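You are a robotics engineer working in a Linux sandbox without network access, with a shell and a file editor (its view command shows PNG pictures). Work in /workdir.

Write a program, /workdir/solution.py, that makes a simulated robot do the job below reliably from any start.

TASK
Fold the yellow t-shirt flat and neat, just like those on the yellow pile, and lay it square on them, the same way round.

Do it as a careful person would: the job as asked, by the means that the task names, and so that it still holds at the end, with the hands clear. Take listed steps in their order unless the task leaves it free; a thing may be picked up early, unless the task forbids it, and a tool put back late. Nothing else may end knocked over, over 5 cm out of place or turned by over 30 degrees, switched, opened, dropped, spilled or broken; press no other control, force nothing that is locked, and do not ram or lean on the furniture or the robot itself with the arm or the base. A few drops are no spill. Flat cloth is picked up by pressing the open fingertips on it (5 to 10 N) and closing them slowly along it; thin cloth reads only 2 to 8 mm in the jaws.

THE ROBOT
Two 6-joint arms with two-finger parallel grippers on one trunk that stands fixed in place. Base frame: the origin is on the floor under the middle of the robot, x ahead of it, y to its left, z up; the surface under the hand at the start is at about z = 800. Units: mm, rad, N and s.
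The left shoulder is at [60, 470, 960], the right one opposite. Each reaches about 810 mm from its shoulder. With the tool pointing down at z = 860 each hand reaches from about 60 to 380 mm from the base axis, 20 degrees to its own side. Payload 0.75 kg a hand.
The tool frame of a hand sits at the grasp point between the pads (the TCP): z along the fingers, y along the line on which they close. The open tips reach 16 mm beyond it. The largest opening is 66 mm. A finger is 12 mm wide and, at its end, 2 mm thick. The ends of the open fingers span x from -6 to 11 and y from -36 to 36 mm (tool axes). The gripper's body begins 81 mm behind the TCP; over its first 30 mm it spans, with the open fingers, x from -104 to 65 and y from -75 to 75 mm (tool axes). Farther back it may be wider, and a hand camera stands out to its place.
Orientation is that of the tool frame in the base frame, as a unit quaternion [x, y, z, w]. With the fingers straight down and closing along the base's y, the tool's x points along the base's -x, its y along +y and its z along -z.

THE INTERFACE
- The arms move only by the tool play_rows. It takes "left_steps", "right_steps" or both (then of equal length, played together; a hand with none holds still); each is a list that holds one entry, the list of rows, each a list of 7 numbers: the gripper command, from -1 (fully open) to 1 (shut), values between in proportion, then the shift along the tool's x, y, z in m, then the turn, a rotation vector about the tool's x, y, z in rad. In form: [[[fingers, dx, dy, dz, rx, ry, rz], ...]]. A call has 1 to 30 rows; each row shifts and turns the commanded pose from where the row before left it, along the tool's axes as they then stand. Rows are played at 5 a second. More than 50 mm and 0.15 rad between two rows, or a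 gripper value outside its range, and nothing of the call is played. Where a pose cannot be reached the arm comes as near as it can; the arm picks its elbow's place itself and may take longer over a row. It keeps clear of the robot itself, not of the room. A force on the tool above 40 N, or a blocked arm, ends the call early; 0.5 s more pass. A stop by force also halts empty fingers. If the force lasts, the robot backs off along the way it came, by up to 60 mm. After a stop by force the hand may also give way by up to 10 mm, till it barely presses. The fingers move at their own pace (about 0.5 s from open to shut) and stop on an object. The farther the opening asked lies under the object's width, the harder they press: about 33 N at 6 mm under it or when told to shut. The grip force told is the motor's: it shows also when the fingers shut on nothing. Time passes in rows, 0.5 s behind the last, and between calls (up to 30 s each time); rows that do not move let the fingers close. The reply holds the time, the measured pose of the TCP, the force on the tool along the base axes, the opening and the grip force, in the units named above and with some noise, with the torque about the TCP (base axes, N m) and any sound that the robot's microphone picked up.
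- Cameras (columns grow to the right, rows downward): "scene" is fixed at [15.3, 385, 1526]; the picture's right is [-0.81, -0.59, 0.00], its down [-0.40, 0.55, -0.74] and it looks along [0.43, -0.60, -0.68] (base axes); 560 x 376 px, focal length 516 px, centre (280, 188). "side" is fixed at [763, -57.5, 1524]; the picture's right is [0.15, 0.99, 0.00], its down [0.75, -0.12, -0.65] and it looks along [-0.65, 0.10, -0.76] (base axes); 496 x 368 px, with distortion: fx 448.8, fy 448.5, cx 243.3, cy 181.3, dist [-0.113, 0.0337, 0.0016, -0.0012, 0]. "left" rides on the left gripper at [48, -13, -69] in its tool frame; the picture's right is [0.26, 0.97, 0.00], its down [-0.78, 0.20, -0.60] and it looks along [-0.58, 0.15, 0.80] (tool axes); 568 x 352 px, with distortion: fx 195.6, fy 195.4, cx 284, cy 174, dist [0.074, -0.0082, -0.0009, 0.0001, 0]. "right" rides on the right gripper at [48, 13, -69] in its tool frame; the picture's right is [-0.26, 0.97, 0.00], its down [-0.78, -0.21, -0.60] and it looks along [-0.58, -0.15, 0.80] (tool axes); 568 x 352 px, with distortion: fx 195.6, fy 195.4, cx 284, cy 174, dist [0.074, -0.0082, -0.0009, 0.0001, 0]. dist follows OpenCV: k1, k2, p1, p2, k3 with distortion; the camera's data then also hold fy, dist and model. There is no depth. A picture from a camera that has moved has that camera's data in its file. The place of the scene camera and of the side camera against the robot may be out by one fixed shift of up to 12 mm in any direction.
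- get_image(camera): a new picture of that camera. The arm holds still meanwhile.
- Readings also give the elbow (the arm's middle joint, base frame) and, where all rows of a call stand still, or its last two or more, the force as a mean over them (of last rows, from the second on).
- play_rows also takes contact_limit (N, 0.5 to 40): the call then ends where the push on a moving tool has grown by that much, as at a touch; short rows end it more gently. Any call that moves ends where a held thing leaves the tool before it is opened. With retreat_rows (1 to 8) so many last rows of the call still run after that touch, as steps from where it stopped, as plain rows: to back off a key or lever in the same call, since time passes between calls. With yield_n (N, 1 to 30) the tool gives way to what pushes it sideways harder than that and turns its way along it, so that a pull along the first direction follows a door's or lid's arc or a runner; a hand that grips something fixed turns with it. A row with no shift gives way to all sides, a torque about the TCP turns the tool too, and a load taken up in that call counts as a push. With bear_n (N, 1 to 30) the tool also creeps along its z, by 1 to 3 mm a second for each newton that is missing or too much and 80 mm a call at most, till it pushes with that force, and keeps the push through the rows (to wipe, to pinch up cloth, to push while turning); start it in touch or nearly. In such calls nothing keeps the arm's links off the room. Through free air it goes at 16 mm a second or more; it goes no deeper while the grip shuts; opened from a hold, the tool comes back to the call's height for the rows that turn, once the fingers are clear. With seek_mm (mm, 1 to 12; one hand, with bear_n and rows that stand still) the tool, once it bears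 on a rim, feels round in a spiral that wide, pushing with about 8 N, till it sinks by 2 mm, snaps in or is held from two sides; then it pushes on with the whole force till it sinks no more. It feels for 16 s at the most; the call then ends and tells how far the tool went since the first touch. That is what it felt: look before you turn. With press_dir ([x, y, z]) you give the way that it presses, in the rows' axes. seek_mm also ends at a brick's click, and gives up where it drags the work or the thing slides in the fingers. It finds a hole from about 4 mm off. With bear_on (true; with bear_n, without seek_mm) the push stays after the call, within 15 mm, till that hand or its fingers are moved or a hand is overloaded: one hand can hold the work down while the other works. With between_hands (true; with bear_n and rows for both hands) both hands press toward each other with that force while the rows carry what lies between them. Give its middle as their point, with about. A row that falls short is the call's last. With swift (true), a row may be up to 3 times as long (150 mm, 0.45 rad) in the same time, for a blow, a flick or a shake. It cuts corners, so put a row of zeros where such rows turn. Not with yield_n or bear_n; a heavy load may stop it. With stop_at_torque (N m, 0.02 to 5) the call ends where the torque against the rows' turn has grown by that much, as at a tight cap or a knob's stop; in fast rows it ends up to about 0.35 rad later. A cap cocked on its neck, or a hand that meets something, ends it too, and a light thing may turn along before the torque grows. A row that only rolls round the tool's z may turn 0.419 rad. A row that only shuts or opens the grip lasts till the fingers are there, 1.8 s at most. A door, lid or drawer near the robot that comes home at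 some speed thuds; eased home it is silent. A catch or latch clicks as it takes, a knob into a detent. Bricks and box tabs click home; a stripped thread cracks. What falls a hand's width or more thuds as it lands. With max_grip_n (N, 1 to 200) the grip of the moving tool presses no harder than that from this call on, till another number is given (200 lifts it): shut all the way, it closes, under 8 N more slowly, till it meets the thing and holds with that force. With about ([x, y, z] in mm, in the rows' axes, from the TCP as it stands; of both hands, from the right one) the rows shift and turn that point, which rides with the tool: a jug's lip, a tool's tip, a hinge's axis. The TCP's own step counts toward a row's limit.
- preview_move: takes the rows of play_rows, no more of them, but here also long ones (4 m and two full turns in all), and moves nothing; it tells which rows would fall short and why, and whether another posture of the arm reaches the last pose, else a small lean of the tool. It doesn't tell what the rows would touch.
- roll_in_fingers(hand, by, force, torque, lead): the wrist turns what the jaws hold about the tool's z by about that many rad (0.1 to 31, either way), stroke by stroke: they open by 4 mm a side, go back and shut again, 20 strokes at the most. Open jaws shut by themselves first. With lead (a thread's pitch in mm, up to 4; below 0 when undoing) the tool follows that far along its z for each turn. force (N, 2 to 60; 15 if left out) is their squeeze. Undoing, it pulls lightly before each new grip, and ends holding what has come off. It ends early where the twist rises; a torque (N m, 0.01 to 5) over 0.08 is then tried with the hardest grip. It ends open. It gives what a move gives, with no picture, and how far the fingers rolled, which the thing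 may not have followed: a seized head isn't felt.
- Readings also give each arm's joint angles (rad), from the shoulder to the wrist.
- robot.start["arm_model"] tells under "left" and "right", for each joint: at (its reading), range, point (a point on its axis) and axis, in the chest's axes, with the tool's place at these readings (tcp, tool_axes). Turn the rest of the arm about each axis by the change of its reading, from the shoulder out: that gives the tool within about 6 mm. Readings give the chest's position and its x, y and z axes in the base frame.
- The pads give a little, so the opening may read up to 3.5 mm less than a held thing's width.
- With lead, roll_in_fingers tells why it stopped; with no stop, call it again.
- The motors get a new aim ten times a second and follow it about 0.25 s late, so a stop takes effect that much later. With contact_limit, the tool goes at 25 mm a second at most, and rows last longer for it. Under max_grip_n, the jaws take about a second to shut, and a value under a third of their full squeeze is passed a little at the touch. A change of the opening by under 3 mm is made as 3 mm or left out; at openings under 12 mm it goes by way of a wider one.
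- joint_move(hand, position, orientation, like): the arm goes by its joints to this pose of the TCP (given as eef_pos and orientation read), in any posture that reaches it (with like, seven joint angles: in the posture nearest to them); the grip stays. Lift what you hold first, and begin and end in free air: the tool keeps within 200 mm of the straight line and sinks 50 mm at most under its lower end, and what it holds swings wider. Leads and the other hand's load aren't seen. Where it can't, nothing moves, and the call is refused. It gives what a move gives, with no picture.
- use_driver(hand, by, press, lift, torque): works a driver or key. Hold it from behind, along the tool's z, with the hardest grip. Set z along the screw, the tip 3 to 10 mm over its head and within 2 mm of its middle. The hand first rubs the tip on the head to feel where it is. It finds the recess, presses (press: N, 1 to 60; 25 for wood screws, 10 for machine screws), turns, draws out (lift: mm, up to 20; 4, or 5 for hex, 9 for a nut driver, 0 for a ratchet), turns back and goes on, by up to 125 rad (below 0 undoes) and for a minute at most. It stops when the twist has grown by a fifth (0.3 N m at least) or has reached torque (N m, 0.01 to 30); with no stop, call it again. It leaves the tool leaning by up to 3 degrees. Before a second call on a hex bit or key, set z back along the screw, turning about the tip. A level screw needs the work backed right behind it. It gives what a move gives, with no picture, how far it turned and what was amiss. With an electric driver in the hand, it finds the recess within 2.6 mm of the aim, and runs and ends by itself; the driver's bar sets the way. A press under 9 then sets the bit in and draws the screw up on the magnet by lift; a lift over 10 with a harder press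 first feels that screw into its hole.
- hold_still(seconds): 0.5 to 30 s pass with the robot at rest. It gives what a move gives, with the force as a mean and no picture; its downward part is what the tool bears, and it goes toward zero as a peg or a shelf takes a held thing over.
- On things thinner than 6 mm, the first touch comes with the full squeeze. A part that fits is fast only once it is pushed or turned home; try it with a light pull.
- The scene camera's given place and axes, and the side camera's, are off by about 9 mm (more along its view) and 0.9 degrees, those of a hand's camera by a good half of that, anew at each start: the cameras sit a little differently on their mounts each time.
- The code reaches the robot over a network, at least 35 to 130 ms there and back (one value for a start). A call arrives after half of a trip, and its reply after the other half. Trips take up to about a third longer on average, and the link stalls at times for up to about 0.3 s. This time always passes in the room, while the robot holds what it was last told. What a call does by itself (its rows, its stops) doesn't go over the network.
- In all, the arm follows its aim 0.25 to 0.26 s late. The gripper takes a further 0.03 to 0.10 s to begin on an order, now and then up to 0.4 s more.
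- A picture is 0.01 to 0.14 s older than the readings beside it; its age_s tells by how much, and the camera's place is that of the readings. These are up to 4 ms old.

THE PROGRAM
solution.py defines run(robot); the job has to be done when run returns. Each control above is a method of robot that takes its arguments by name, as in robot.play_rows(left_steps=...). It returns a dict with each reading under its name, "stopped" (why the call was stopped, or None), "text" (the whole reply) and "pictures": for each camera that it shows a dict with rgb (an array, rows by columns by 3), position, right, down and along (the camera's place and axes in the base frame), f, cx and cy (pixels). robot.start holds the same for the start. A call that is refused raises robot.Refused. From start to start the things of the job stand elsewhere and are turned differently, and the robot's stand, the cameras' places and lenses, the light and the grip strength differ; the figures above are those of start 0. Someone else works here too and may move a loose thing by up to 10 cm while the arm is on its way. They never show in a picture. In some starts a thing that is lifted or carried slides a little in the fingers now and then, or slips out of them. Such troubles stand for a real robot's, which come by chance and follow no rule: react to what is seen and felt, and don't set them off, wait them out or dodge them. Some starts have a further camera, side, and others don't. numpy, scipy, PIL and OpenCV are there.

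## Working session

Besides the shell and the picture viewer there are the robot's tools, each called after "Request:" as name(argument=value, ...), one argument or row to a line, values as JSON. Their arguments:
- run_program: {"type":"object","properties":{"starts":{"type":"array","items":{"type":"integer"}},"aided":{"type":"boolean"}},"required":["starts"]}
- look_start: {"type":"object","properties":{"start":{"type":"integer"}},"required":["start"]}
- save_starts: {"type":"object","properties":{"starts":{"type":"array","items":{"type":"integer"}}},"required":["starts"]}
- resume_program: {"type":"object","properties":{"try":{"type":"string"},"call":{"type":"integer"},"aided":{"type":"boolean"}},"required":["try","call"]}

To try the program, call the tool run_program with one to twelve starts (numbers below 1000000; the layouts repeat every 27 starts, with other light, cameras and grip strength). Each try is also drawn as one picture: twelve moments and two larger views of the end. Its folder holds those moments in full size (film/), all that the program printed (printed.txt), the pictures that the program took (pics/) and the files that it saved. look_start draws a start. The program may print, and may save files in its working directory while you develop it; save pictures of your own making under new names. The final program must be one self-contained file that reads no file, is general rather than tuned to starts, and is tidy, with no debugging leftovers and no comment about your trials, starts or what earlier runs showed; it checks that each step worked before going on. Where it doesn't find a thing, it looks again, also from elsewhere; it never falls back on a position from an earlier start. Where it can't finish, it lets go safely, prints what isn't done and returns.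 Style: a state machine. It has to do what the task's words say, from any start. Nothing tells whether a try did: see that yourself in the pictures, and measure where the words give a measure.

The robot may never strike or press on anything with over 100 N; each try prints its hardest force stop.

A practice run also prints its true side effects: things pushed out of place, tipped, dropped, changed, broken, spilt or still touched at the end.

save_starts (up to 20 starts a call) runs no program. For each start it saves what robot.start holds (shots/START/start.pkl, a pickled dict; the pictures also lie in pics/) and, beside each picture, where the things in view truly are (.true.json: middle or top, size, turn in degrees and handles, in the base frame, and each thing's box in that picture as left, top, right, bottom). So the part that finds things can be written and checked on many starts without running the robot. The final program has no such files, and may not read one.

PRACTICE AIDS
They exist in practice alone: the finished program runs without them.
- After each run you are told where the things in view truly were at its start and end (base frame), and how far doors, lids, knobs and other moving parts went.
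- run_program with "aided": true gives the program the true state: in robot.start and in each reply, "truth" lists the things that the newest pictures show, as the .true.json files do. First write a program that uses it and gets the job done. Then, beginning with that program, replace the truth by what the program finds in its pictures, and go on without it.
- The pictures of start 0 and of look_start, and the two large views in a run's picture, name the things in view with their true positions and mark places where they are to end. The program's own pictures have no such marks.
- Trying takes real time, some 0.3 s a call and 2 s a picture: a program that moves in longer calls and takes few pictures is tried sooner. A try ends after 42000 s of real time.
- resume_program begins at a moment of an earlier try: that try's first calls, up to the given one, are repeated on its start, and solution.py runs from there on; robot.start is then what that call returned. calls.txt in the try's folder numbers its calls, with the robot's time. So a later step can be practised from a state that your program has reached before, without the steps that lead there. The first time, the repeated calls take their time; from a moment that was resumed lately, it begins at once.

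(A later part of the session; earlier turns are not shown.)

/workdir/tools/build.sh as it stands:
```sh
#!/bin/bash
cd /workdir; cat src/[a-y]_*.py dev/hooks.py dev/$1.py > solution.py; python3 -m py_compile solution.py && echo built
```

```bash
cd /workdir; cat src/d_arms.py
```

```text
# ---------------------------------------------------------------- moving

OPEN, SHUT = 66.0, 0.0
FINGERTIP = 16.0
FAST, STEADY, SLOW = 480.0, 240.0, 130.0
HAND_BALLS = np.array([(0, 50, -96, 33), (0, -50, -96, 33), (-85, 0, -110, 32), (48, 0, -69, 25),
                       (0, 0, -150, 40), (0, 0, -200, 45), (0, 0, -30, 30)], float)
CLEARANCE = 36.0


class Trouble(Exception):
    """A step did not work."""


class Pose(NamedTuple):
    """Where the fingertips truly are, how the tool is turned and leans, and the opening."""
    x: float
    y: float
    z: float
    yaw: float = 0.0
    lean_x: float = 0.0
    lean_y: float = 0.0
    grip: float = OPEN

    @classmethod
    def of(cls, tcp, axes, grip):
        lean = unit(axes[:2, 2]) * np.degrees(np.arccos(np.clip(-axes[2, 2], -1, 1)))
        upright = turn([-lean[1], lean[0], 0.0]) @ axes
        return cls(*(tcp + FINGERTIP * axes[:, 2]), heading(-upright[:, 0]), *lean, grip)

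    @property
    def place(self):
        return np.array([self.x, self.y])

    @property
    def lean(self):
        return np.array([self.lean_x, self.lean_y])

    @property
    def frame(self):
        axes = tool_axes(self.yaw, np.linalg.norm(self.lean), heading(self.lean))
        return np.array(self[:3]) - FINGERTIP * axes[:, 2], axes

    def at(self, place, z, **changes):
        return self._replace(x=place[0], y=place[1], z=z, **changes)

    def moved(self, shift=(0.0, 0.0), rise=0.0, **changes):
        return self.at(self.place + shift, self.z + rise, **changes)

    def leaning(self, lean):
        return self._replace(lean_x=lean[0], lean_y=lean[1])


def outward(hand, place):
    return unit(np.asarray(place)[:2] - SHOULDER[hand][:2])


def reaches(hand, pose):
    return joint_margin(hand, *pose.frame) > 0.08


def comfortable(hand, place, yaw):
    """The nearest yaw that the wrist allows at a place."""
    waist = heading(outward(hand, place))
    return waist + np.clip(wrap(yaw - waist), -140, 140)


def within_reach(hand, pose):
    """The pose, leaning away from the shoulder as far as it has to; at the arm's full length it gives up its own lean and falls short."""
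    way = outward(hand, pose.place)
    for give in np.linspace(0.0, 1.0, 9):
        for extra in np.arange(0.0, 112.0, 2.0):
            trial = pose.moved(-way * 28 * give).leaning(pose.lean * (1 - give) + way * extra)
            if reaches(hand, trial):
                return trial
    raise Trouble(f'the {hand} hand cannot reach {np.round(pose[:3])}')


def bulk(hand, pose):
    """Balls (x, y, z, radius) that fill a hand and its forearm."""
    place, axes = pose.frame
    elbow, wrist = joint_lines(hand, place, axes)[1][2:4]
    middles = np.vstack([place + HAND_BALLS[:, :3] @ axes.T, np.linspace(wrist, elbow, 6)[1:5]])
    return np.column_stack([middles, np.append(HAND_BALLS[:, 3], [32.0] * 4)])


def gap_between(first, second):
    first, second = first[..., :, None, :], second[..., None, :, :]
    return (np.linalg.norm((first - second)[..., :3], axis=-1) - (first + second)[..., 3]).min((-1, -2))


def feasible(poses, moving):
    """The poses, with the moving hands leaning so that they reach them and keep clear of each other."""
    poses = {hand: within_reach(hand, poses[hand]) if hand in moving else poses[hand] for hand in HANDS}
    balls = {hand: bulk(hand, poses[hand]) for hand in HANDS}
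    gap = gap_between(*balls.values())
    while gap < CLEARANCE:
        best = (gap + 0.5,)
        for hand in moving:
            inward = heading(poses[OTHER[hand]].place - poses[hand].place)
            for angle in (-50, 0, 50):
                pose = poses[hand].leaning(poses[hand].lean + 4 * direction(inward + angle))
                trial = bulk(hand, pose)
                if reaches(hand, pose) and (trial[:4, 2] - trial[:4, 3]).min() > TABLE + 5:
                    best = max(best, (gap_between(trial, balls[OTHER[hand]]), hand, pose, trial), key=lambda option: option[0])
        if len(best) == 1:
            break
        gap, hand, poses[hand], balls[hand] = best
    return poses


def between(start, end, share):
    moving = [hand for hand in HANDS if start[hand] != end[hand]]
    return feasible({**start, **{hand: Pose(*(np.array(start[hand]) * (1 - share) + np.array(end[hand]) * share))
                                 for hand in moving}}, moving)


def placed(hand, x, y, z, yaw=0.0, lean=0.0, grip=OPEN):
    return Pose(x, y, z, yaw, *(outward(hand, (x, y)) * lean), grip)


def mirrored(x, y, z, yaw=0.0, lean=0.0, grip=OPEN):
    """Poses for both hands; y and yaw are the left one's."""
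    return {hand: placed(hand, x, SIDE[hand] * y, z, SIDE[hand] * yaw, lean, grip) for hand in HANDS}


class Arms:
    """Queues straight moves between poses and plays them as rows."""

    def __init__(self, robot):
        self.robot, self.reading = robot, dict(robot.start)
        self.calibration = Calibration()
        self.queue = []
        self.sense = {hand: np.zeros(6) for hand in HANDS}
        self.start_from_reading({hand: self.opening(hand) for hand in HANDS})

    def measured(self, hand):
        return (np.array(self.reading[hand + '_eef_pos'], float),
                Rotation.from_quat(self.reading[hand + '_orientation']).as_matrix())

    def actual(self, hand):
        return Pose.of(*self.calibration.true_pose(hand, *self.measured(hand)), self.opening(hand))

    def opening(self, hand):
        return float(self.reading[hand + '_opening'])

    def force(self, hand):
        return np.array(self.reading[hand + '_wrist_force'], float)

    def start_from_reading(self, grips):
        self.aim = {hand: self.measured(hand) for hand in HANDS}
        self.joints = dict.fromkeys(HANDS)
        self.goal = {}
        for hand in HANDS:
            pose = self.actual(hand)
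            waist = heading(outward(hand, pose.place))
            self.goal[hand] = pose._replace(yaw=waist + wrap(pose.yaw - waist), grip=grips[hand])
        self.reached = self.goal

    def forget_queue(self):
        self.queue, self.goal = [], self.reached

    def to(self, poses, speed=STEADY, rows=1):
        start = self.goal
        end = feasible({**start, **poses}, poses)
        for hand in poses:
            change = np.subtract(end[hand], start[hand])
            length = max(np.linalg.norm(change[:3]), 5.8 * np.linalg.norm(change[3:6]))
            rows = max(rows, int(np.ceil(5 * length / speed - 1e-6)))
        self.queue += [between(start, end, share) for share in np.arange(1, rows + 1) / rows]
        self.goal = end
        return self

    def shift(self, hands, shift=(0.0, 0.0), rise=0.0, speed=STEADY, rows=1, **changes):
        return self.to({hand: self.goal[hand].moved(shift, rise, **changes) for hand in hands}, speed, rows)

    def wait(self, rows=1):
        return self.to({}, rows=rows)

    def play(self, pressing=False):
        """Plays the queue; after a stop without a push on the hands it goes on at half the speed."""
        queue, self.queue = self.queue, []
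        stops = 0
        while queue:
            rows, queue = queue[:28], queue[28:]
            stop = self.play_rows(rows, pressing)
            if not stop:
                continue
            stops += 1
            self.aim = {hand: self.measured(hand) for hand in HANDS}
            if stops > 2 or max(np.linalg.norm(self.force(hand)) for hand in HANDS) > 26 or 'force' in stop:
                self.start_from_reading({hand: SHUT if self.opening(hand) < 20 else self.opening(hand) for hand in HANDS})
                raise Trouble(stop)
            here = {hand: np.array(self.actual(hand)) for hand in HANDS}
            gaps = [sum(np.linalg.norm((row[hand] - here[hand])[[0, 1, 2, 6]]) for hand in HANDS) for row in rows]
            rest = rows[int(np.argmin(gaps)):]
            for hand in HANDS:
                if self.reading[hand + '_joint angles'][3] < CRANK + 0.03:
                    self.bend_elbow(hand, rest[0][hand])
            queue = [rest[0]] + [row for pair in zip(rest, rest[1:]) for row in (between(*pair, 0.5), pair[1])] + queue

    def bend_elbow(self, hand, pose):
        """Brings an arm whose elbow has gone past straight back to its usual posture."""
        place, axes = self.calibration.motor_pose(hand, *within_reach(hand, pose.moved(rise=15.0)).frame)
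        joints = joint_angles(hand, place, axes) * (-SIDE[hand], 1, 1, -SIDE[hand], 1, -SIDE[hand])
        try:
            self.reading.update(self.robot.joint_move(hand=hand, position=place.tolist(), like=np.insert(joints, 2, 0.0).tolist(),
                                                      orientation=Rotation.from_matrix(axes).as_quat().tolist()))
        except self.robot.Refused as refusal:
            print(f'the {hand} elbow stays straight: {refusal}')
        self.aim[hand] = self.measured(hand)

    def command(self, hand, pose, pressing):
        """What to tell the motors: each joint leads by its friction, and the shoulder by its sag too."""
        frame = self.calibration.motor_pose(hand, *pose.frame)
        joints = joint_angles(hand, *frame)
        if pressing:
            self.sense[hand][1:3] = np.minimum(self.sense[hand][1:3] + 1, 1)
        elif joints is not None and self.joints[hand] is not None:
            self.sense[hand] = np.clip(self.sense[hand] + np.degrees(joints - self.joints[hand]) / 0.3, -1, 1)
        self.joints[hand] = joints
        lines = joint_lines(hand, *frame)
        load = np.linalg.norm((lines[1][3] - lines[1][0])[:2]) / (UPPER_ARM + FOREARM)
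        lead = self.sense[hand] * (0.1, 1.35 * load, 0.35, 0.0, 0.2, 0.0) - (0.0, 2.0 * load - 0.7, 0.0, 0.0, 0.3, 0.0)
        place, rotation = displaced(lines, lead, frame[0])
        return place, rotation @ frame[1]

    def play_rows(self, queue, pressing):
        steps, aim = {hand: [] for hand in HANDS}, dict(self.aim)
        for row in queue:
            for hand in HANDS:
                place, axes = aim[hand]
                new_place, new_axes = self.command(hand, row[hand], pressing)
                shift = axes.T @ (new_place - place) / 1000
                rotation = Rotation.from_matrix(axes.T @ new_axes).as_rotvec()
                shift *= min(1.0, 0.148 / (np.linalg.norm(shift) + 1e-9))
                rotation *= min(1.0, 0.44 / (np.linalg.norm(rotation) + 1e-9))
                steps[hand].append([float(np.clip(1 - 2 * row[hand].grip / OPEN, -1, 1)), *shift.tolist(), *rotation.tolist()])
                aim[hand] = place + axes @ shift * 1000, axes @ Rotation.from_rotvec(rotation).as_matrix()
        rows = np.array(steps['left'] + steps['right'])
        swift = np.linalg.norm(rows[:, 1:4], axis=1).max() > 0.0497 or np.linalg.norm(rows[:, 4:], axis=1).max() > 0.149
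        try:
            reply = self.robot.play_rows(left_steps=[steps['left']], right_steps=[steps['right']], swift=bool(swift))
        except self.robot.Refused as refusal:
            raise Trouble(f'a move was refused: {refusal}')
        self.reading.update(reply)
        self.aim, self.reached = aim, queue[-1]
        if reply['stopped']:
            return reply['stopped']
        if max(np.linalg.norm(self.measured(hand)[0] - aim[hand][0]) for hand in HANDS) > 55:
            return 'a move fell short'
        if queue[-2:] == [queue[-1]] * 2:
            for hand in HANDS:
                self.trim(hand)
        return None

    def trim(self, hand):
        """Takes up an offset of the command that shows while the hand rests in the air."""
        (place, axes), wanted = self.measured(hand), self.calibration.motor_pose(hand, *self.reached[hand].frame)
        shift, rotation = place - wanted[0], axes @ wanted[1].T
        free = self.reached[hand].z > TABLE + 100 and np.linalg.norm(self.force(hand)) < 13
        if free and (np.linalg.norm(shift) > 18 or Rotation.from_matrix(rotation).magnitude() > 0.15):
            self.aim[hand] = self.aim[hand][0] + shift, rotation @ self.aim[hand][1]

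    def view(self, hand):
        reply = self.robot.get_image(camera=hand)
        self.reading.update(reply)
        return self.calibration.correct(View(hand, reply['pictures'][hand], *self.measured(hand)))

    def views(self, poses):
        self.to(poses, FAST).wait(2).play()
        return [self.view(hand) for hand in poses]


# ---------------------------------------------------------------- handling cloth

PRESS = 8.0
CAUGHT, HELD = 1.5, 0.6


class Grasp(NamedTuple):
    """Where one fingertip comes down on the cloth, and in which direction and how far off the other one does.

    A thick rim curls up as the inner fingertip presses; with a tilt (open, shut), the outer one gets under it.
    """
    spot: np.ndarray
    way: np.ndarray
    yaw_near: float = 0.0
    span: float = 50.0
    askew: tuple = (-40, 40)
    tilt: tuple = (0.0, 0.0)
    meet: float = 15.0
    floor: float = TABLE
    lean: int = 0


def straddling(pose, way):
    """The pose shifted so that the inner fingertip is at its place and the outer one at its height."""
    edge, jaw, _ = pose.frame[1].T
    corner = edge * (2.5 - 8.5 * np.clip(edge[2] / 0.15, -1, 1))
    half = jaw * np.sign(jaw[:2] @ way) * pose.grip / 2
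    return pose.moved(half[:2] - corner[:2], -corner[2] - half[2])


def pinch_options(hand, grasp):
    """Open and shut poses on the bench, each with a cost that grows as it leans or is askew to the rim."""
    options = []
    for askew in range(grasp.askew[0], grasp.askew[1] + 1, 10):
        way = direction(heading(grasp.way) + askew)
        across = left_of(way) * (1.0 if left_of(way) @ outward(hand, grasp.spot) > 0 else -1.0)
        yaw = grasp.yaw_near + wrap(heading(way) - 90 - grasp.yaw_near, 180)
        twist = yaw - heading(outward(hand, grasp.spot))
        yaw -= 180 * np.sign(twist) * (abs(twist) > 150)
        for lean in range(grasp.lean, 43, 6):
            wide = straddling(Pose(*grasp.spot, grasp.floor, yaw, *(across * lean - way * grasp.tilt[0]), grasp.span), way)
            shut = straddling(Pose(*(grasp.spot + way * grasp.meet), grasp.floor, yaw,
                                   *(across * lean - way * grasp.tilt[1]), SHUT), way)
            if all(reaches(hand, pose) for pose in (wide.moved(rise=-PRESS), wide.moved(rise=25.0), shut)):
                options.append((lean + 1.2 * abs(askew), wide, shut))
    return options


def pinch_poses(arms, grasps):
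    """The cheapest open and shut poses in which the hands keep clear of each other."""
    options = [pinch_options(hand, grasps[hand]) if hand in grasps else [(0, arms.goal[hand], None)] for hand in HANDS]
    if not all(options):
        raise Trouble('the cloth is out of reach')
    left, right = (np.array([bulk(hand, wide) for _, wide, _ in own]) for hand, own in zip(HANDS, options))
    cost = np.add.outer(*([option[0] for option in own] for own in options))
    cost = cost + 10 * np.maximum(CLEARANCE + 4 - gap_between(left[:, None], right[None]), 0)
    best = np.unravel_index(np.argmin(cost), cost.shape)
    return {hand: own[index][1:] for hand, own, index in zip(HANDS, options, best) if hand in grasps}


def pinch(arms, grasps, hover=45.0):
    """Presses the open fingertips down across the rims and closes them slowly, sweeping inward.

    A hand that stays empty tries again a little deeper. Returns the spots that the hands hold.
    """
    spots = {}
    for attempt in range(3):
        plans = pinch_poses(arms, grasps)
        if attempt:
            arms.shift(grasps, rise=40.0, grip=30.0)
        else:
            arms.to({hand: wide.moved(rise=hover + 40) for hand, (wide, _) in plans.items()}, FAST)
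        arms.to({hand: wide.moved(rise=hover) for hand, (wide, _) in plans.items()}).play()
        depths = dict.fromkeys(plans, PRESS)

        def pressed(which):
            return {hand: plan[which].moved(-outward(hand, plan[which].place) * 0.4 * depths[hand], -depths[hand])
                    for hand, plan in plans.items()}

        arms.to(pressed(0), SLOW).play(pressing=True)
        for hand in plans:
            push, stretch = arms.force(hand)[2], np.linalg.norm(arms.goal[hand].place - SHOULDER[hand][:2])
            if not 5.5 < push < 14:
                depths[hand] += np.clip((np.clip(push, 8, 11) - push) / np.interp(stretch, (500, 630), (1.6, 0.7)), -4, 10)
        arms.to(pressed(0)).to(pressed(1), rows=5 + 3 * any(grasp.tilt[1] for grasp in grasps.values())).wait().play(pressing=True)
        spots.update({hand: grasp.spot for hand, grasp in grasps.items()})
        grasps = {hand: grasp._replace(spot=grasp.spot - grasp.way * 7, span=min(grasp.span + 10, OPEN))
                  for hand, grasp in grasps.items() if arms.opening(hand) < CAUGHT}
        if not grasps:
            return spots
    raise Trouble('the fingers catch no cloth')


def check_hold(arms, hands):
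    for hand in hands:
        if arms.opening(hand) < HELD:
            raise Trouble(f'the {hand} hand holds no cloth')


def let_go(arms, away, opening=45.0):
    """Opens the hands and draws them up and off the cloth, each in its direction."""
    arms.shift(away, rise=1.0, grip=opening).wait()
    arms.to({hand: arms.goal[hand].moved(way * 25, 35) for hand, way in away.items()}, SLOW + 60)
    arms.shift(away, rise=60.0, speed=FAST, grip=OPEN)
    return arms


def release_flap(arms, way, opening=30.0):
    """Opens a little and draws the hands up and along the flap, so that its end falls flat."""
    arms.shift(HANDS, way * 0.4 * opening, grip=opening).wait()
    arms.shift(HANDS, way * 18, 28.0, SLOW)
    arms.shift(HANDS, rise=60.0, speed=FAST)
    return arms


def folded_over(pose, way):
    """The yaw that a hand needs once the rim that it holds is folded over along a direction."""
    return pose.yaw - 2 * wrap(pose.yaw + 90 - heading(way), 180)


# ---------------------------------------------------------------- sliding the board

RUN_UP = 30.0
BOARD_SPREAD = (BOARD_LENGTH ** 2 + BOARD_WIDTH ** 2) / 14


class Push(NamedTuple):
    """A push on one of the board's edges; the board travels along an arc, at a slant to that edge, and turns by a twist.

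    The fields may be arrays that hold many pushes.
    """
    x: float
    y: float
    angle: float
    edge: float
    twist: float
    slant: float
    travel: float

    def way(self, share=1.0):
        return direction(self.angle + self.edge + self.slant + share * self.twist / 2)

    def board(self, share=1.0):
        return np.array([*((self.x, self.y) + self.way(share) * share * self.travel), self.angle + share * self.twist])

    def facing(self, share):
        return direction(self.angle + self.edge + share * self.twist)

    def fingers(self, share, gap):
        """Where the middle between the fingertips is, a gap behind the edge."""
        depth = np.where(self.edge % 180, BOARD_WIDTH, BOARD_LENGTH) / 2
        aside = depth * np.tan(np.radians(self.slant)) + BOARD_SPREAD * np.radians(self.twist) / self.travel
        return self.board(share)[:2] - self.facing(share) * (depth + gap) - left_of(self.facing(share)) * aside

    def on_bench(self):
        """The x of the nearer and of the farther fingertip as they come down."""
        half = np.abs(self.facing(0.0)[1]) * OPEN / 2
        return self.fingers(0.0, RUN_UP)[0] - half, self.fingers(0.0, RUN_UP)[0] + half


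def extents(states):
    """How far boards (x, y, heading) reach ahead, to the left and to the right."""
    x, y, angle = np.atleast_2d(states).T
    cos, sin = np.abs(direction(angle))
    half = (BOARD_LENGTH * sin + BOARD_WIDTH * cos) / 2
    return np.column_stack([x + (BOARD_LENGTH * cos + BOARD_WIDTH * sin) / 2, y + half, half - y])


def plan_push(board, goal, slack, edge, leftmost):
    """The first of up to three pushes that bring the board within a slack of a goal (x, y, heading), or None if it is there."""
    def off(states):
        miss = (states - goal) / slack
        return np.maximum(np.hypot(miss[:, 0], miss[:, 1]), np.abs(miss[:, 2]))

    states, costs, firsts = np.array([[*board.centre, heading(board.along)]]), np.zeros(1), None
    if off(states)[0] < 1:
        return None
    room = np.maximum(extents(states), extents(goal))[0] + (40.0, 5.0, 30.0)
    room[1] = max(room[1], leftmost)
    plans = []
    for _ in range(3):
        row, *choices = (choice.ravel() for choice in np.meshgrid(
            np.arange(len(states)), (0, 90, 180, 270), np.arange(-28.0, 29.0, 4.0), (-6.0, 0.0, 6.0), (1, 45, 90, 140, 200, 270, 350)))
        push = Push(*states[row].T, *choices)
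        direct = np.maximum(((goal[:2] - states[row, :2]) * push.way().T).sum(1), 10.0)
        push = push._replace(travel=np.where(push.travel > 1, push.travel, direct))
        ends, stretch = push.board().T, np.linalg.norm(push.fingers(0.0, RUN_UP).T - SHOULDER['right'][:2], axis=1)
        cost = costs[row] + 0.5 + push.travel / 250 + np.abs(push.twist) / 80 + np.abs(push.slant) / 60 + np.maximum(stretch - 640, 0) / 100
        keep = np.flatnonzero((push.on_bench()[1] > edge + 20) & (ends[:, 0] > edge + 35) & (np.abs(ends[:, 2]) < 38)
                              & (stretch > 315) & (stretch < 735) & (push.travel > 3.2 * np.abs(push.twist)) & (extents(ends) < room).all(1))
        if not len(keep):
            break
        total = (cost + np.maximum(off(ends), 0.3) + 2 * np.maximum(off(ends) - 0.7, 0))[keep]
        keep = keep[np.argsort(total)[:600]]
        states, costs, firsts = ends[keep], cost[keep], np.column_stack(push)[keep] if firsts is None else firsts[row[keep]]
        plans.append((total.min(), Push(*firsts[0])))
    if not plans:
        raise Trouble('the board cannot be pushed')
    return min(plans)[1]


def push_board(arms, push, edge):
    """Pushes with the right hand's open fingertips, which glide on the bench; one that starts off the bench is held higher.

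    The farther the arm reaches, the softer it is and the deeper it has to aim.
    """
    tilt = 3.0 * (push.on_bench()[0] < edge + 20) * np.sign(push.facing(0.0)[1])
    yaw = wrap(push.angle + push.edge, 180)

    def at(share, gap, rise=0.0):
        place, facing = push.fingers(share, gap), push.facing(share)
        z = TABLE + rise + np.interp(np.linalg.norm(place - SHOULDER['right'][:2]), (300.0, 520.0), (2.5, -4.0))
        poses = [Pose(*place, z, yaw + share * push.twist, *(facing * lean + left_of(facing) * tilt)) for lean in range(4, -50, -3)]
        return {'right': next((pose for pose in poses if reaches('right', pose)), poses[0])}

    arms.to(at(0, RUN_UP, 130), FAST).to(at(0, RUN_UP, 30)).to(at(0, RUN_UP), SLOW).play()
    ease = np.clip((arms.force('right')[2] - 14) / 3, 0.0, 4.0)
    arms.to(at(0, RUN_UP, ease)).to(at(0, 0, ease), SLOW / 2)
    for share in np.linspace(0, 1, int(push.travel / 75) + 2)[1:]:
        arms.to(at(share, -2, ease * (1 - share)), SLOW)
    arms.to(at(1, RUN_UP, 12), SLOW).to(at(1, RUN_UP, 130), FAST).play()
```

```bash
cd /workdir; cat src/c_sight.py; cat dev/d3.py; cat tools/dry.py
```

```text
# ---------------------------------------------------------------- seeing cloth

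def yellowness(rgb):
    """A measure of colour that hardly changes with the light; where red is overexposed, it is inferred from green."""
    red, green, blue = np.moveaxis(np.log((rgb + 8) / (296 - rgb)), -1, 0)
    warmth, clipped = red - green, rgb[..., 0] > 246
    usual = np.percentile(np.append(warmth[~clipped & (rgb[..., 0] > 200)], 0.45), 75)
    return green - blue - 1.5 * np.where(clipped, np.maximum(warmth, usual), warmth)


class Sight:
    """What some views show together on a level plane: yellow cloth, the ink of its print and bare ground."""

    def __init__(self, views, grid, height=TABLE + 4):
        self.grid = grid
        total, share, inked = np.zeros((3, *grid.shape), np.float32)
        self.bare = np.zeros(grid.shape, bool)
        for view in views:
            yellow, ink, weight = self.classify(view, grid, height)
            total += weight
            share += weight * yellow
            inked += weight * ink
            self.bare |= (yellow < 0.15) & (weight > 0.1 * weight.max())
        self.seen = total > 0
        self.yellow = self.seen & (share > 0.5 * total) & ~self.bare
        self.ink = inked / (total + 1e-12)

    @staticmethod
    def classify(view, grid, height):
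        """How yellow (0 to 1) each cell looks, how much darker than a fold's warm shade, and how sharply the view sees it."""
        smooth = cv2.GaussianBlur(view.rgb, (0, 0), 0.6)
        tone = np.log(smooth + 8)
        light = cv2.GaussianBlur(view.rgb.max(-1), (0, 0), 1.0)
        dark = light < 0.45 * np.percentile(light, 85)
        fingers = morph(morph(dark, cv2.MORPH_OPEN, 3), cv2.MORPH_DILATE, 4)
        flat, seen = view.flatten(np.dstack([yellowness(smooth), tone @ (-1.0, 0.4, 0.27), fingers, smooth[..., 2]]), grid, height)
        seen &= flat[..., 2] < 0.01
        drop = view.position[2] - height
        distance = np.hypot(np.linalg.norm(grid.places - view.position[:2], axis=-1), drop)
        seen &= distance < 2.3 * drop
        index = flat[..., 0]
        matt = index[seen & (flat[..., 3] < 222)]
        if len(matt) < 500:
            return np.zeros((3, *grid.shape), np.float32)
        wood = np.percentile(matt, 20, method='nearest')
        for _ in range(3):
            wood = np.percentile(matt[np.abs(matt - wood - 0.04) < 0.18], 50, method='nearest')
        coloured = seen & (index > wood + 0.3)
        if coloured.sum() < 200:
            return np.zeros(grid.shape), np.zeros(grid.shape), seen * (drop / distance ** 2) ** 2
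        cloth = max(np.percentile(index[coloured], 30), wood + 0.52)
        yellow = np.clip((index - wood) / (cloth - wood), 0, 1)
        return yellow, flat[..., 1] - np.median(flat[..., 1][coloured]), seen * (drop / distance ** 2) ** 2

    def patches(self, least=4000.0, outside=None):
        """The patches of cloth larger than an area, the largest first; a rectangle may be left out."""
        mask = self.yellow if outside is None else self.yellow & (outside.beyond(self.grid.places) > 0)
        mask = morph(morph(mask, cv2.MORPH_CLOSE, 2), cv2.MORPH_OPEN, 2)
        outlines, _ = cv2.findContours(mask.astype(np.uint8), cv2.RETR_EXTERNAL, cv2.CHAIN_APPROX_NONE)
        found = [Patch(self, self.grid.place(o[:, 0])) for o in outlines if cv2.contourArea(o) * self.grid.step ** 2 > least]
        return sorted(found, key=lambda patch: -patch.area)


class Box(NamedTuple):
    centre: np.ndarray
    along: np.ndarray
    length: float
    width: float

    def point(self, along=0.0, across=0.0):
        return self.centre + self.along * along + left_of(self.along) * across

    def local(self, places):
        return (places - self.centre) @ np.array([self.along, left_of(self.along)]).T

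    def beyond(self, places):
        """How far places lie outside the rectangle."""
        return (np.abs(self.local(places)) - (self.length / 2, self.width / 2)).max(-1)


class Patch:
    """The outline of a piece of cloth."""

    def __init__(self, sight, outline):
        self.sight, self.grid, self.outline = sight, sight.grid, outline
        self.mask = self.grid.fill(outline)
        self.points = self.grid.places[self.mask]
        self.area = len(self.points) * self.grid.step ** 2
        self.centre = self.points.mean(0)
        rim = morph(self.mask, cv2.MORPH_DILATE, 2) & ~self.mask
        self.hidden = max(float((~sight.seen[part]).mean()) for part in (rim, self.mask))

    def tip(self, way, near=None, within=np.inf):
        """The point of the outline that lies farthest along a direction."""
        ring = resampled(self.outline, 2.0)
        if near is not None:
            gap = np.linalg.norm(ring - near, axis=1)
            ring = ring[gap <= max(within, gap.min())]
        reach = ring @ way
        close = (reach > reach.max() - 3) & (np.linalg.norm(ring - ring[np.argmax(reach)], axis=1) < 20)
        return ring[close].mean(0)

    def pointing(self, tip, radius=70.0):
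        """The direction in which a tip of the outline points."""
        return unit(tip - self.points[np.linalg.norm(self.points - tip, axis=1) < radius].mean(0))

    def profile(self, way, place, offsets):
        """How far the cloth reaches from a place along a direction, on lines so far to the left of it."""
        ahead, aside = np.array([way, left_of(way)]) @ (self.outline - place).T
        return np.array([ahead[np.abs(aside - offset) < 2.5].max(initial=0.0) for offset in offsets])

    def end(self, way, place):
        """Where the cloth ends along a direction, on the line through a place."""
        return place + way * self.profile(way, place, (-4.0, 0.0, 4.0)).max()

    def print_near(self, place, within):
        """The darkest spot of ink near a place, and how much it stands out from the cloth round it."""
        inner = (morph(self.mask, cv2.MORPH_ERODE, 4) & self.sight.seen).astype(np.float32)
        ink = np.clip(self.sight.ink, -0.1, 0.2) * inner
        spot, wide = (cv2.GaussianBlur(ink, (0, 0), s / self.grid.step) / (cv2.GaussianBlur(inner, (0, 0), s / self.grid.step) + 0.1)
                      for s in (11.0, 40.0))
        near = np.linalg.norm(self.grid.places - place, axis=-1) < within
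        _, strength, _, pixel = cv2.minMaxLoc((spot - wide) * near)
        return self.grid.place(pixel), strength

    def box(self, way):
        """The smallest rectangle round the patch, its first axis being the one nearest to a direction."""
        angle = cv2.minAreaRect(self.outline.astype(np.float32))[2]
        along = direction(heading(way) + wrap(angle - heading(way), 90))
        axes = np.array([along, left_of(along)])
        low, high = (self.outline @ axes.T).min(0), (self.outline @ axes.T).max(0)
        return Box((low + high) / 2 @ axes, along, *(high - low))

    def flaps(self):
        """(end, outward direction, score) of the parts that stick out; those between two notches come first."""
        ring = resampled(self.outline, 3.0)
        hull = cv2.convexHull(ring.astype(np.float32))
        depth = np.array([cv2.pointPolygonTest(hull, point, True) for point in ring.tolist()])
        around = np.arange(1, 34)
        found = []
        for i in np.flatnonzero(depth < 2.0):
            before, after = (i - around) % len(ring), (i + around) % len(ring)
            notches = np.array([before[np.argmax(depth[before] + around * 0.05)], after[np.argmax(depth[after] + around * 0.05)]])
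            root, chord = ring[notches].mean(0), np.diff(ring[notches], axis=0)[0]
            way = unit([chord[1], -chord[0]])
            way *= np.sign(way @ (ring[i] - root) + 1e-9)
            part = ring[np.concatenate([before, after])]
            middle = part[np.argmin(np.abs((part - root) @ unit(chord)) + 1e3 * ((part - root) @ way < 0))]
            length = (middle - root) @ way
            found.append((middle, way, 3 * depth[notches].min() + 40 * length / (np.linalg.norm(chord) + 20)))
        flaps = []
        for flap in sorted(found, key=lambda flap: -flap[2]):
            if all(np.linalg.norm(flap[0] - other[0]) > 60 for other in flaps):
                flaps.append(flap)
        return flaps


def resampled(outline, step):
    """A closed outline, smoothed a little, with evenly spaced points."""
    ring = sum(np.roll(outline, shift, 0) for shift in range(-2, 3)) / 5
    ring = np.vstack([ring, ring[:1]])
    run = np.concatenate([[0.0], np.cumsum(np.linalg.norm(np.diff(ring, axis=0), axis=1))])
    return np.column_stack([np.interp(np.arange(0, run[-1], step), run, column) for column in ring.T])


# One side of a flat t-shirt: along the seam from the hem, and outward from the seam.
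BODY_WIDTH, BODY_LENGTH = 348.0, 482.0
PRINT = np.array([315.0, -BODY_WIDTH / 2])
ARMPIT, CUFF_LOW, CUFF_TOP = np.array([(288.0, 0.0), (287.0, 36.0), (374.0, 86.0)])
SHOULDER_END, COLLAR_END = np.array([(432.0, 0.0), (461.0, -78.0)])
SHOULDER_SLANT = heading(COLLAR_END - CUFF_TOP)
SIDE_LINE = np.vstack([np.linspace((60.0, 0.0), ARMPIT, 14), np.linspace(ARMPIT, CUFF_LOW, 5),
                       np.linspace(CUFF_LOW, CUFF_TOP, 9), np.linspace(CUFF_TOP, SHOULDER_END, 9)])
SLEEVE_LINE = np.vstack([np.linspace(CUFF_LOW, CUFF_TOP, 11), np.linspace(CUFF_TOP, SHOULDER_END, 9), np.linspace(SHOULDER_END, COLLAR_END, 6)])
HEM_LINE = np.vstack([np.linspace((180.0, 0.0), (0.0, 0.0), 10), np.linspace((0.0, 0.0), (0.0, -BODY_WIDTH), 17),
                      np.linspace((0.0, -BODY_WIDTH), (180.0, -BODY_WIDTH), 10)])
# The collar's end of the outline: from the middle of the neck sideways, and outward.
COLLAR_LINE = np.array([(0.0, 0.0), (37.0, 6.0), (56.0, 17.0), (74.0, 2.0), (90.0, -4.0)])


class Side(NamedTuple):
    """A side seam with its sleeve, as found in an outline."""
    origin: np.ndarray
    along: np.ndarray
    out: np.ndarray
    misfit: float

    def place(self, local):
        return self.origin + np.asarray(local) @ np.array([self.along, self.out])

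    def local(self, place):
        return (place - self.origin) @ np.array([self.along, self.out]).T

    @property
    def is_right(self):
        """Whether it is on the right as one looks from the hem to the collar."""
        return left_of(self.out) @ self.along > 0

    def opposite(self):
        return self._replace(origin=self.place((0.0, -BODY_WIDTH)), out=-self.out)


def find_sides(patch, line, anchor, slant=0.0):
    """Where a line of the shirt's pattern lies on the outline, the best fit first.

    The anchor is a point of the line with 180 mm of straight edge behind it, which runs at a slant to the seam.
    """
    ring = resampled(patch.outline, 3.0)
    tree = cKDTree(ring)
    turning = np.sign(cv2.contourArea(ring.astype(np.float32), True))
    guesses = []
    for i in range(0, len(ring), 2):
        for way in (1, -1):
            along = direction(heading(ring[i] - ring[(i - 60 * way) % len(ring)]) + slant * way * turning)
            out = -left_of(along) * way * turning
            side = Side(ring[i] - anchor @ np.array([along, out]), along, out, 0.0)
            guesses.append(side._replace(misfit=np.minimum(tree.query(side.place(line))[0], 30).mean()))
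    fitted = []
    for side in sorted(guesses, key=lambda side: side.misfit)[:16]:
        for _ in range(12):
            points = side.place(line)
            gap, nearest = tree.query(points)
            weight = 1 / (1 + (gap / 8) ** 2)
            mine, theirs = (np.average(p, 0, weight) for p in (points, ring[nearest]))
            m = ((points - mine) * weight[:, None]).T @ (ring[nearest] - theirs)
            spin = turn(UP * heading([m[0, 0] + m[1, 1], m[0, 1] - m[1, 0]]))[:2, :2]
            side = Side(theirs + spin @ (side.origin - mine), spin @ side.along, spin @ side.out, np.sqrt((gap ** 2).mean()))
        fitted.append(side)
    sides = []
    for side in sorted(fitted, key=lambda side: side.misfit):
        if all(np.linalg.norm(side.place(CUFF_TOP) - other.place(CUFF_TOP)) > 60 for other in sides):
            sides.append(side)
    return sides


def find_neck(patch, way, place):
    """The middle of the collar where the cloth ends beyond a place, and how far the outline is from a collar's."""
    sideways = np.arange(-84.0, 85.0, 3.0)
    collar = np.interp(np.abs(sideways), *COLLAR_LINE.T)
    fits = []
    for shift in np.arange(-45.0, 46.0, 3.0):
        rest = patch.profile(way, place, sideways + shift) - collar
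        slope, level = np.polyfit(sideways, rest, 1)
        fits.append((np.std(rest - np.clip(slope, -0.15, 0.15) * sideways), shift, level))
    misfit, shift, level = min(fits)
    return place + way * level + left_of(way) * shift, misfit


# ---------------------------------------------------------------- seeing the bench and the pile's board

BOARD_LENGTH, BOARD_WIDTH, BOARD_TOP = 310.0, 270.0, TABLE + 9


def find_board(views, grid):
    """The rectangle that has the board's grey-blue inside its rim and wood outside, and the share of the rim that shows so."""
    total, votes = np.zeros((2, *grid.shape), np.float32)
    for view in views:
        yellow, _, weight = Sight.classify(view, grid, BOARD_TOP)
        weight = weight * (yellow < 0.3)
        tone = np.log(cv2.GaussianBlur(view.rgb, (0, 0), 0.8) + 8)
        blue = view.flatten(tone[..., 2] - tone[..., 0], grid, BOARD_TOP)[0]
        if (weight > 0).sum() > 500:
            total += weight
            votes += weight * np.clip((blue - np.median(blue[weight > 0])) / 0.2 - 1, -1, 1)
    votes /= total + 1e-12
    stencil = Grid(-220, 222, -220, 222, grid.step)
    middle = stencil.places.mean((0, 1))
    best = (-np.inf,)
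    for angle in np.arange(-45.0, 45.0, 1.5):
        along = direction(angle)
        depth = np.minimum(BOARD_LENGTH / 2 - np.abs((stencil.places - middle) @ along),
                           BOARD_WIDTH / 2 - np.abs((stencil.places - middle) @ left_of(along)))
        rim = (np.clip(depth / 2, -1, 1) * (np.abs(depth) < 12)).astype(np.float32)
        _, score, _, pixel = cv2.minMaxLoc(cv2.filter2D(votes, -1, rim / np.abs(rim).sum(), borderType=cv2.BORDER_CONSTANT))
        best = max(best, (score, angle, pixel))
    return Box(grid.place(best[2]), direction(best[1]), BOARD_LENGTH, BOARD_WIDTH), best[0]


def find_edge(views):
    """The x of the bench's near edge: coming from the middle, the first place where the wood ends."""
    grid = Grid(150, 640, -260, 260, 2.0)
    wood = []
    for view in views:
        light, seen = view.flatten(view.rgb.sum(-1), grid)
        yellow, _, weight = Sight.classify(view, grid, TABLE)
        usable = seen & (yellow < 0.3)
        middle = usable & (weight > 0) & (grid.places[..., 0] > 420)
        if middle.sum() > 500:
            wood.append(np.where(usable, light / np.median(light[middle]), np.nan))
    level = np.ma.median(np.ma.masked_invalid(np.hstack(wood)), axis=1).filled(0)
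    drop = np.maximum(level[:-4] - level[4:], 0) / (level[:-4] + 0.1) * (level[:-4] > 0.7)
    row = int(np.argmax(drop > 0.6 * drop.max()))
    row += int(np.argmax(drop[row:row + 6])) + 2
    return float(grid.places[row, 0, 0])
half=np.array([(0,0),(288,0),(287,36),(374,86),(432,0),(461,-78),(469,-100),(485,-118),(474,-137),(468,-174)],float)
def shirt(o,ang,cut=None):
    full=np.vstack([half,(half*[1,-1]-[0,348])[::-1]])
    if cut: full[:,1]=np.maximum(full[:,1],-cut)
    a=g['direction'](ang); return patch(np.array(o)+full@np.array([a,-g['left_of'](a)]))
def step(J,name):
    g['DEV']['state']=name; t=J.arms.reading['time_s']; g['LOG']('==',name); n='?'
    try: n=getattr(J,name)()
    except g['Trouble'] as e: print('   TROUBLE',name,e); J.arms.forget_queue()
    return f"{name} {J.arms.reading['time_s']-t:.0f} >{n}"
for E,th in ((270,15),(320,-15),(370,0)):
    J=job(E); o=[]; print(E); J.look_under_hem=lambda x,y:patch([(x-110,y),(x+110,y),(x+110,y+90),(x-110,y+90)])
    J.board=g['Box'](np.array([500.,-570]),g['direction'](th),310.,270.)
    J.shirt=patch([(E+100,50),(E+300,50),(E+300,-150),(E+230,-150),(E+230,-250),(E+160,-250),(E+160,-150),(E+100,-150)]); o.append(step(J,'pick_up')); o.append(step(J,'trail'))
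    J.shirt=patch([(E+100,-100),(E+150,90),(E+200,-100)]); o.append(step(J,'take_tail')); o.append(step(J,'spread'))
    X=E+355-.3*(E-270)
    for hx in (X-340,X-250):
        J.shirt=patch([(hx+10,194),(hx-10,-154),(X-70,-174),(X-50,-260),(X+20,-290),(X+25,290),(X-50,260),(X-70,174)]); o.append(step(J,'assess'))
    o.append(step(J,'cross')); o.append(step(J,'spread'))
    F=min(E+376,712)
    J.shirt=shirt((F-282,188),-90,282); o.append(step(J,'assess')); J.face_up=True; o.append(step(J,'lay_flat'))
    o.append(step(J,'assess')); o.append(step(J,'fold_near'))
    f=max(E+235,540); y=g['farthest_left'](f-186)-76; J.shirt=patch([(f,y),(f,y-475),(f-222,y-475),(f-198,y)]); o.append(step(J,'check_strip')); o.append(step(J,'fold_half'))
    Y=-470+np.sqrt(765**2-(f-198+22-60)**2)-3
    J.shirt=patch([(f,Y),(f,Y-235),(f-50,Y-255),(f-170,Y-255),(f-222,Y-235),(f-212,Y)]); o.append(step(J,'check_pack'))
    def fb(top=0):
        J.arms.to({'left':g['placed']('left',E+20,440,1100)},480); J.circle('right',J.board.centre,1150.)
        b=J.board; return patch([b.point(u*122,v*107) for u,v in ((1,1),(1,-1),(-1,-1),(-1,1))])
    J.find_pile=fb; J.locate_board=lambda near:J.circle('right',near,1150.,1)
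    if '_pb' not in g: g['_pb']=g['push_board']
    def pb(arms,push,edge):
        g['_pb'](arms,push,edge); e=push.board(); J.board=g['Box'](e[:2],g['direction'](e[2]),310.,270.); print('   board',np.round(e))
    g['push_board']=pb
    for n in ('fetch_pile','stack','inspect'): o.append(step(J,n))
    J.beside_pile=lambda: False
    for n in ('clear_pile','put_back'): o.append(step(J,n))
    print(o,J.arms.reading['time_s'])
"""dry-run against a kinematic stub that serves stored pictures warped to the asked pose (flat world)"""
import sys, pickle, json, os, numpy as np
src=open('/workdir/solution.py').read()
g={}; exec(src,g); Rot=g['Rotation']
class Stub:
    class Refused(Exception): pass
    def __init__(s):
        s.start=pickle.load(open('/workdir/shots/0/start.pkl','rb')); s.cur=dict(s.start); s.cur['text']=''; s.cur['stopped']=None
    def play_rows(s,**k):
        B={}
        for h in ('left','right'):
            q0=None
            p=np.array(s.cur[h+'_eef_pos'],float); R=Rot.from_quat(s.cur[h+'_orientation']).as_matrix(); rows=k[h+'_steps'][0]; n=len(rows); assert n<=30
            f=3 if k.get('swift') else 1
            for r in rows:
                assert np.linalg.norm(r[1:4])<=0.05*f and np.linalg.norm(r[4:])<=0.15*f and abs(r[0])<=1,r
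                p=p+R@np.array(r[1:4])*1000; R=R@Rot.from_rotvec(r[4:]).as_matrix()
                q=g['joint_angles'](h,p,R); m=g['joint_margin'](h,p,R)
                if m<0.02: print('   !! margin',h,p.round(),round(m,2),g['DEV']['state'])
                elif q0 is not None and np.abs(q-q0).max()>0.7: print('   !! jump',h,p.round(),(q-q0).round(1),g['DEV']['state'])
                q0=q
                sp=[((0,50,-96),33),((0,-50,-96),33),((-85,0,-110),32),((48,0,-69),25),((0,0,-150),40),((0,0,-200),45),((0,0,-30),30)]
                b=[(p+R@np.array(c),rr) for c,rr in sp]; pts=g['joint_lines'](h,p,R)[1]; b+=[(pts[3]+(pts[2]-pts[3])*t,32) for t in (.2,.4,.6,.8)]
                B.setdefault(h,[]).append(b)
                low=min((p+R@np.array(c))[2] for c in ((-104,30,-81),(-104,-30,-81),(65,25,-60),(65,-25,-60),(30,75,-81),(-30,75,-81),(30,-75,-81),(-30,-75,-81)))
                if low<787: print('   !! low body',h,p.round(),round(low),g['DEV']['state'])
            s.cur[h+'_eef_pos']=p; s.cur[h+'_orientation']=Rot.from_matrix(R).as_quat(); s.cur[h+'_opening']=max(4.5,33*(1-rows[-1][0]))
            s.cur[h+'_wrist_force']=[0,-7*g['SIDE'][h],7]
        gap=[min(np.linalg.norm(a-b)-ra-rb for a,ra in L for b,rb in Rr) for L,Rr in zip(B['left'],B['right'])]
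        if min(gap)<32: print('   !! close',round(min(gap)),'row',int(np.argmin(gap)),'of',len(gap),g['DEV']['state'])
        s.cur['time_s']=round(s.cur['time_s']+n*.2+.6,1); return dict(s.cur)
    def get_image(s,camera): return dict(s.cur)
os.makedirs('/tmp/dry',exist_ok=True); os.chdir('/tmp/dry'); os.system('rm -f /tmp/dry/*')
def patch(poly):
    G=g['Grid'](200,950,-800,460,2.); S=g['Sight']([],G); S.seen[:]=True; S.yellow=G.fill(np.array(poly,float)); return S.patches()[0]
_S=g['Sight']; g['Sight']=lambda v,G,h=0: _S([],G)
def job(E):
    J=g['Job'](Stub()); J.edge=E; J.twist=45; J.lays=0; J.peak=150.; J.survey=lambda thorough=False,height=0: ([J.arms.to(s,480).wait().play() for s in [g['mirrored'](E-10,135,1165,0,3)]+[g['mirrored'](E+110,200,1115,-90,5)]*thorough],J.shirt)[1]
    J.shirt_patches=lambda v,h=0:[J.shirt]; J.arms.view=lambda h: None; J.arms.actual=lambda h: J.arms.reached[h]
    return J
exec(open(sys.argv[1] if os.path.isabs(sys.argv[1]) else '/workdir/'+sys.argv[1]).read())
```

```bash
cd /workdir; export OMP_NUM_THREADS=1; sed -n 278,293p src/e_job.py; tools/build.sh r10; python3 tools/dry.py dev/d3.py 2>&1 | grep -v '^\s*$' | cut -c1-260 | tail -120
```

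```text
            return 'cross'
        sides = whole + by_hem + sleeves
        handy = [side for side in sides if -100 < skew_of(side.along) < 120 and self.within_grasp(self.side_grasps(side))]
        if handy:
            self.side = handy[0]
            self.face_up = shirt.print_near(self.side.place(PRINT), 55)[1] > 0.034
            LOG('   side', len(whole), len(by_hem), len(sleeves), np.round([self.side.misfit, skew_of(self.side.along), 1000 * shirt.print_near(self.side.place(PRINT), 55)[1]], 1))
            if tucked and not self.face_up and self.lies_smooth():
                return 'fold_near'
            rolled_under = self.lays > 0 and self.side.local(self.hem_corner(self.side))[0] > 45
            LOG('   corner', self.side.local(self.hem_corner(self.side)), 'area', shirt.area)
            if self.lays < 4 + self.face_up and not rolled_under:
                return 'lay_flat'
        return self.start_over([side.place(CUFF_TOP) for side in sides])

    def start_over(self, cuffs):
built
270
   board [ 401. -199.    3.]
   the shirt reaches 0 mm over the edges of the pile
   board [ 500. -570.   15.]
['pick_up 12 >trail', 'trail 3 >take_tail', 'take_tail 11 >spread', 'spread 7 >assess', 'assess 2 >cross', 'assess 1 >cross', 'cross 5 >spread', 'spread 7 >assess', 'assess 2 >lay_flat', 'lay_flat 17 >assess', 'assess 4 >fold_near', 'fold_near 11 >check_strip'
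320
   board [ 411. -556.   -3.]
   board [ 393. -207.   -3.]
   the shirt reaches 0 mm over the edges of the pile
   board [ 463. -468.   21.]
   board [ 487. -573.   -7.]
['pick_up 13 >trail', 'trail 3 >take_tail', 'take_tail 11 >spread', 'spread 7 >assess', 'assess 2 >cross', 'assess 1 >cross', 'cross 5 >spread', 'spread 7 >assess', 'assess 2 >lay_flat', 'lay_flat 17 >assess', 'assess 4 >fold_near', 'fold_near 11 >check_strip'
370
   board [ 455. -570.    0.]
   board [ 420. -233.    0.]
   the shirt reaches 0 mm over the edges of the pile
   board [ 480. -574.    8.]
['pick_up 13 >trail', 'trail 3 >take_tail', 'take_tail 11 >spread', 'spread 7 >assess', 'assess 2 >cross', 'assess 1 >cross', 'cross 5 >spread', 'spread 7 >assess', 'assess 2 >lay_flat', 'lay_flat 16 >assess', 'assess 4 >fold_near', 'fold_near 11 >check_strip'
```

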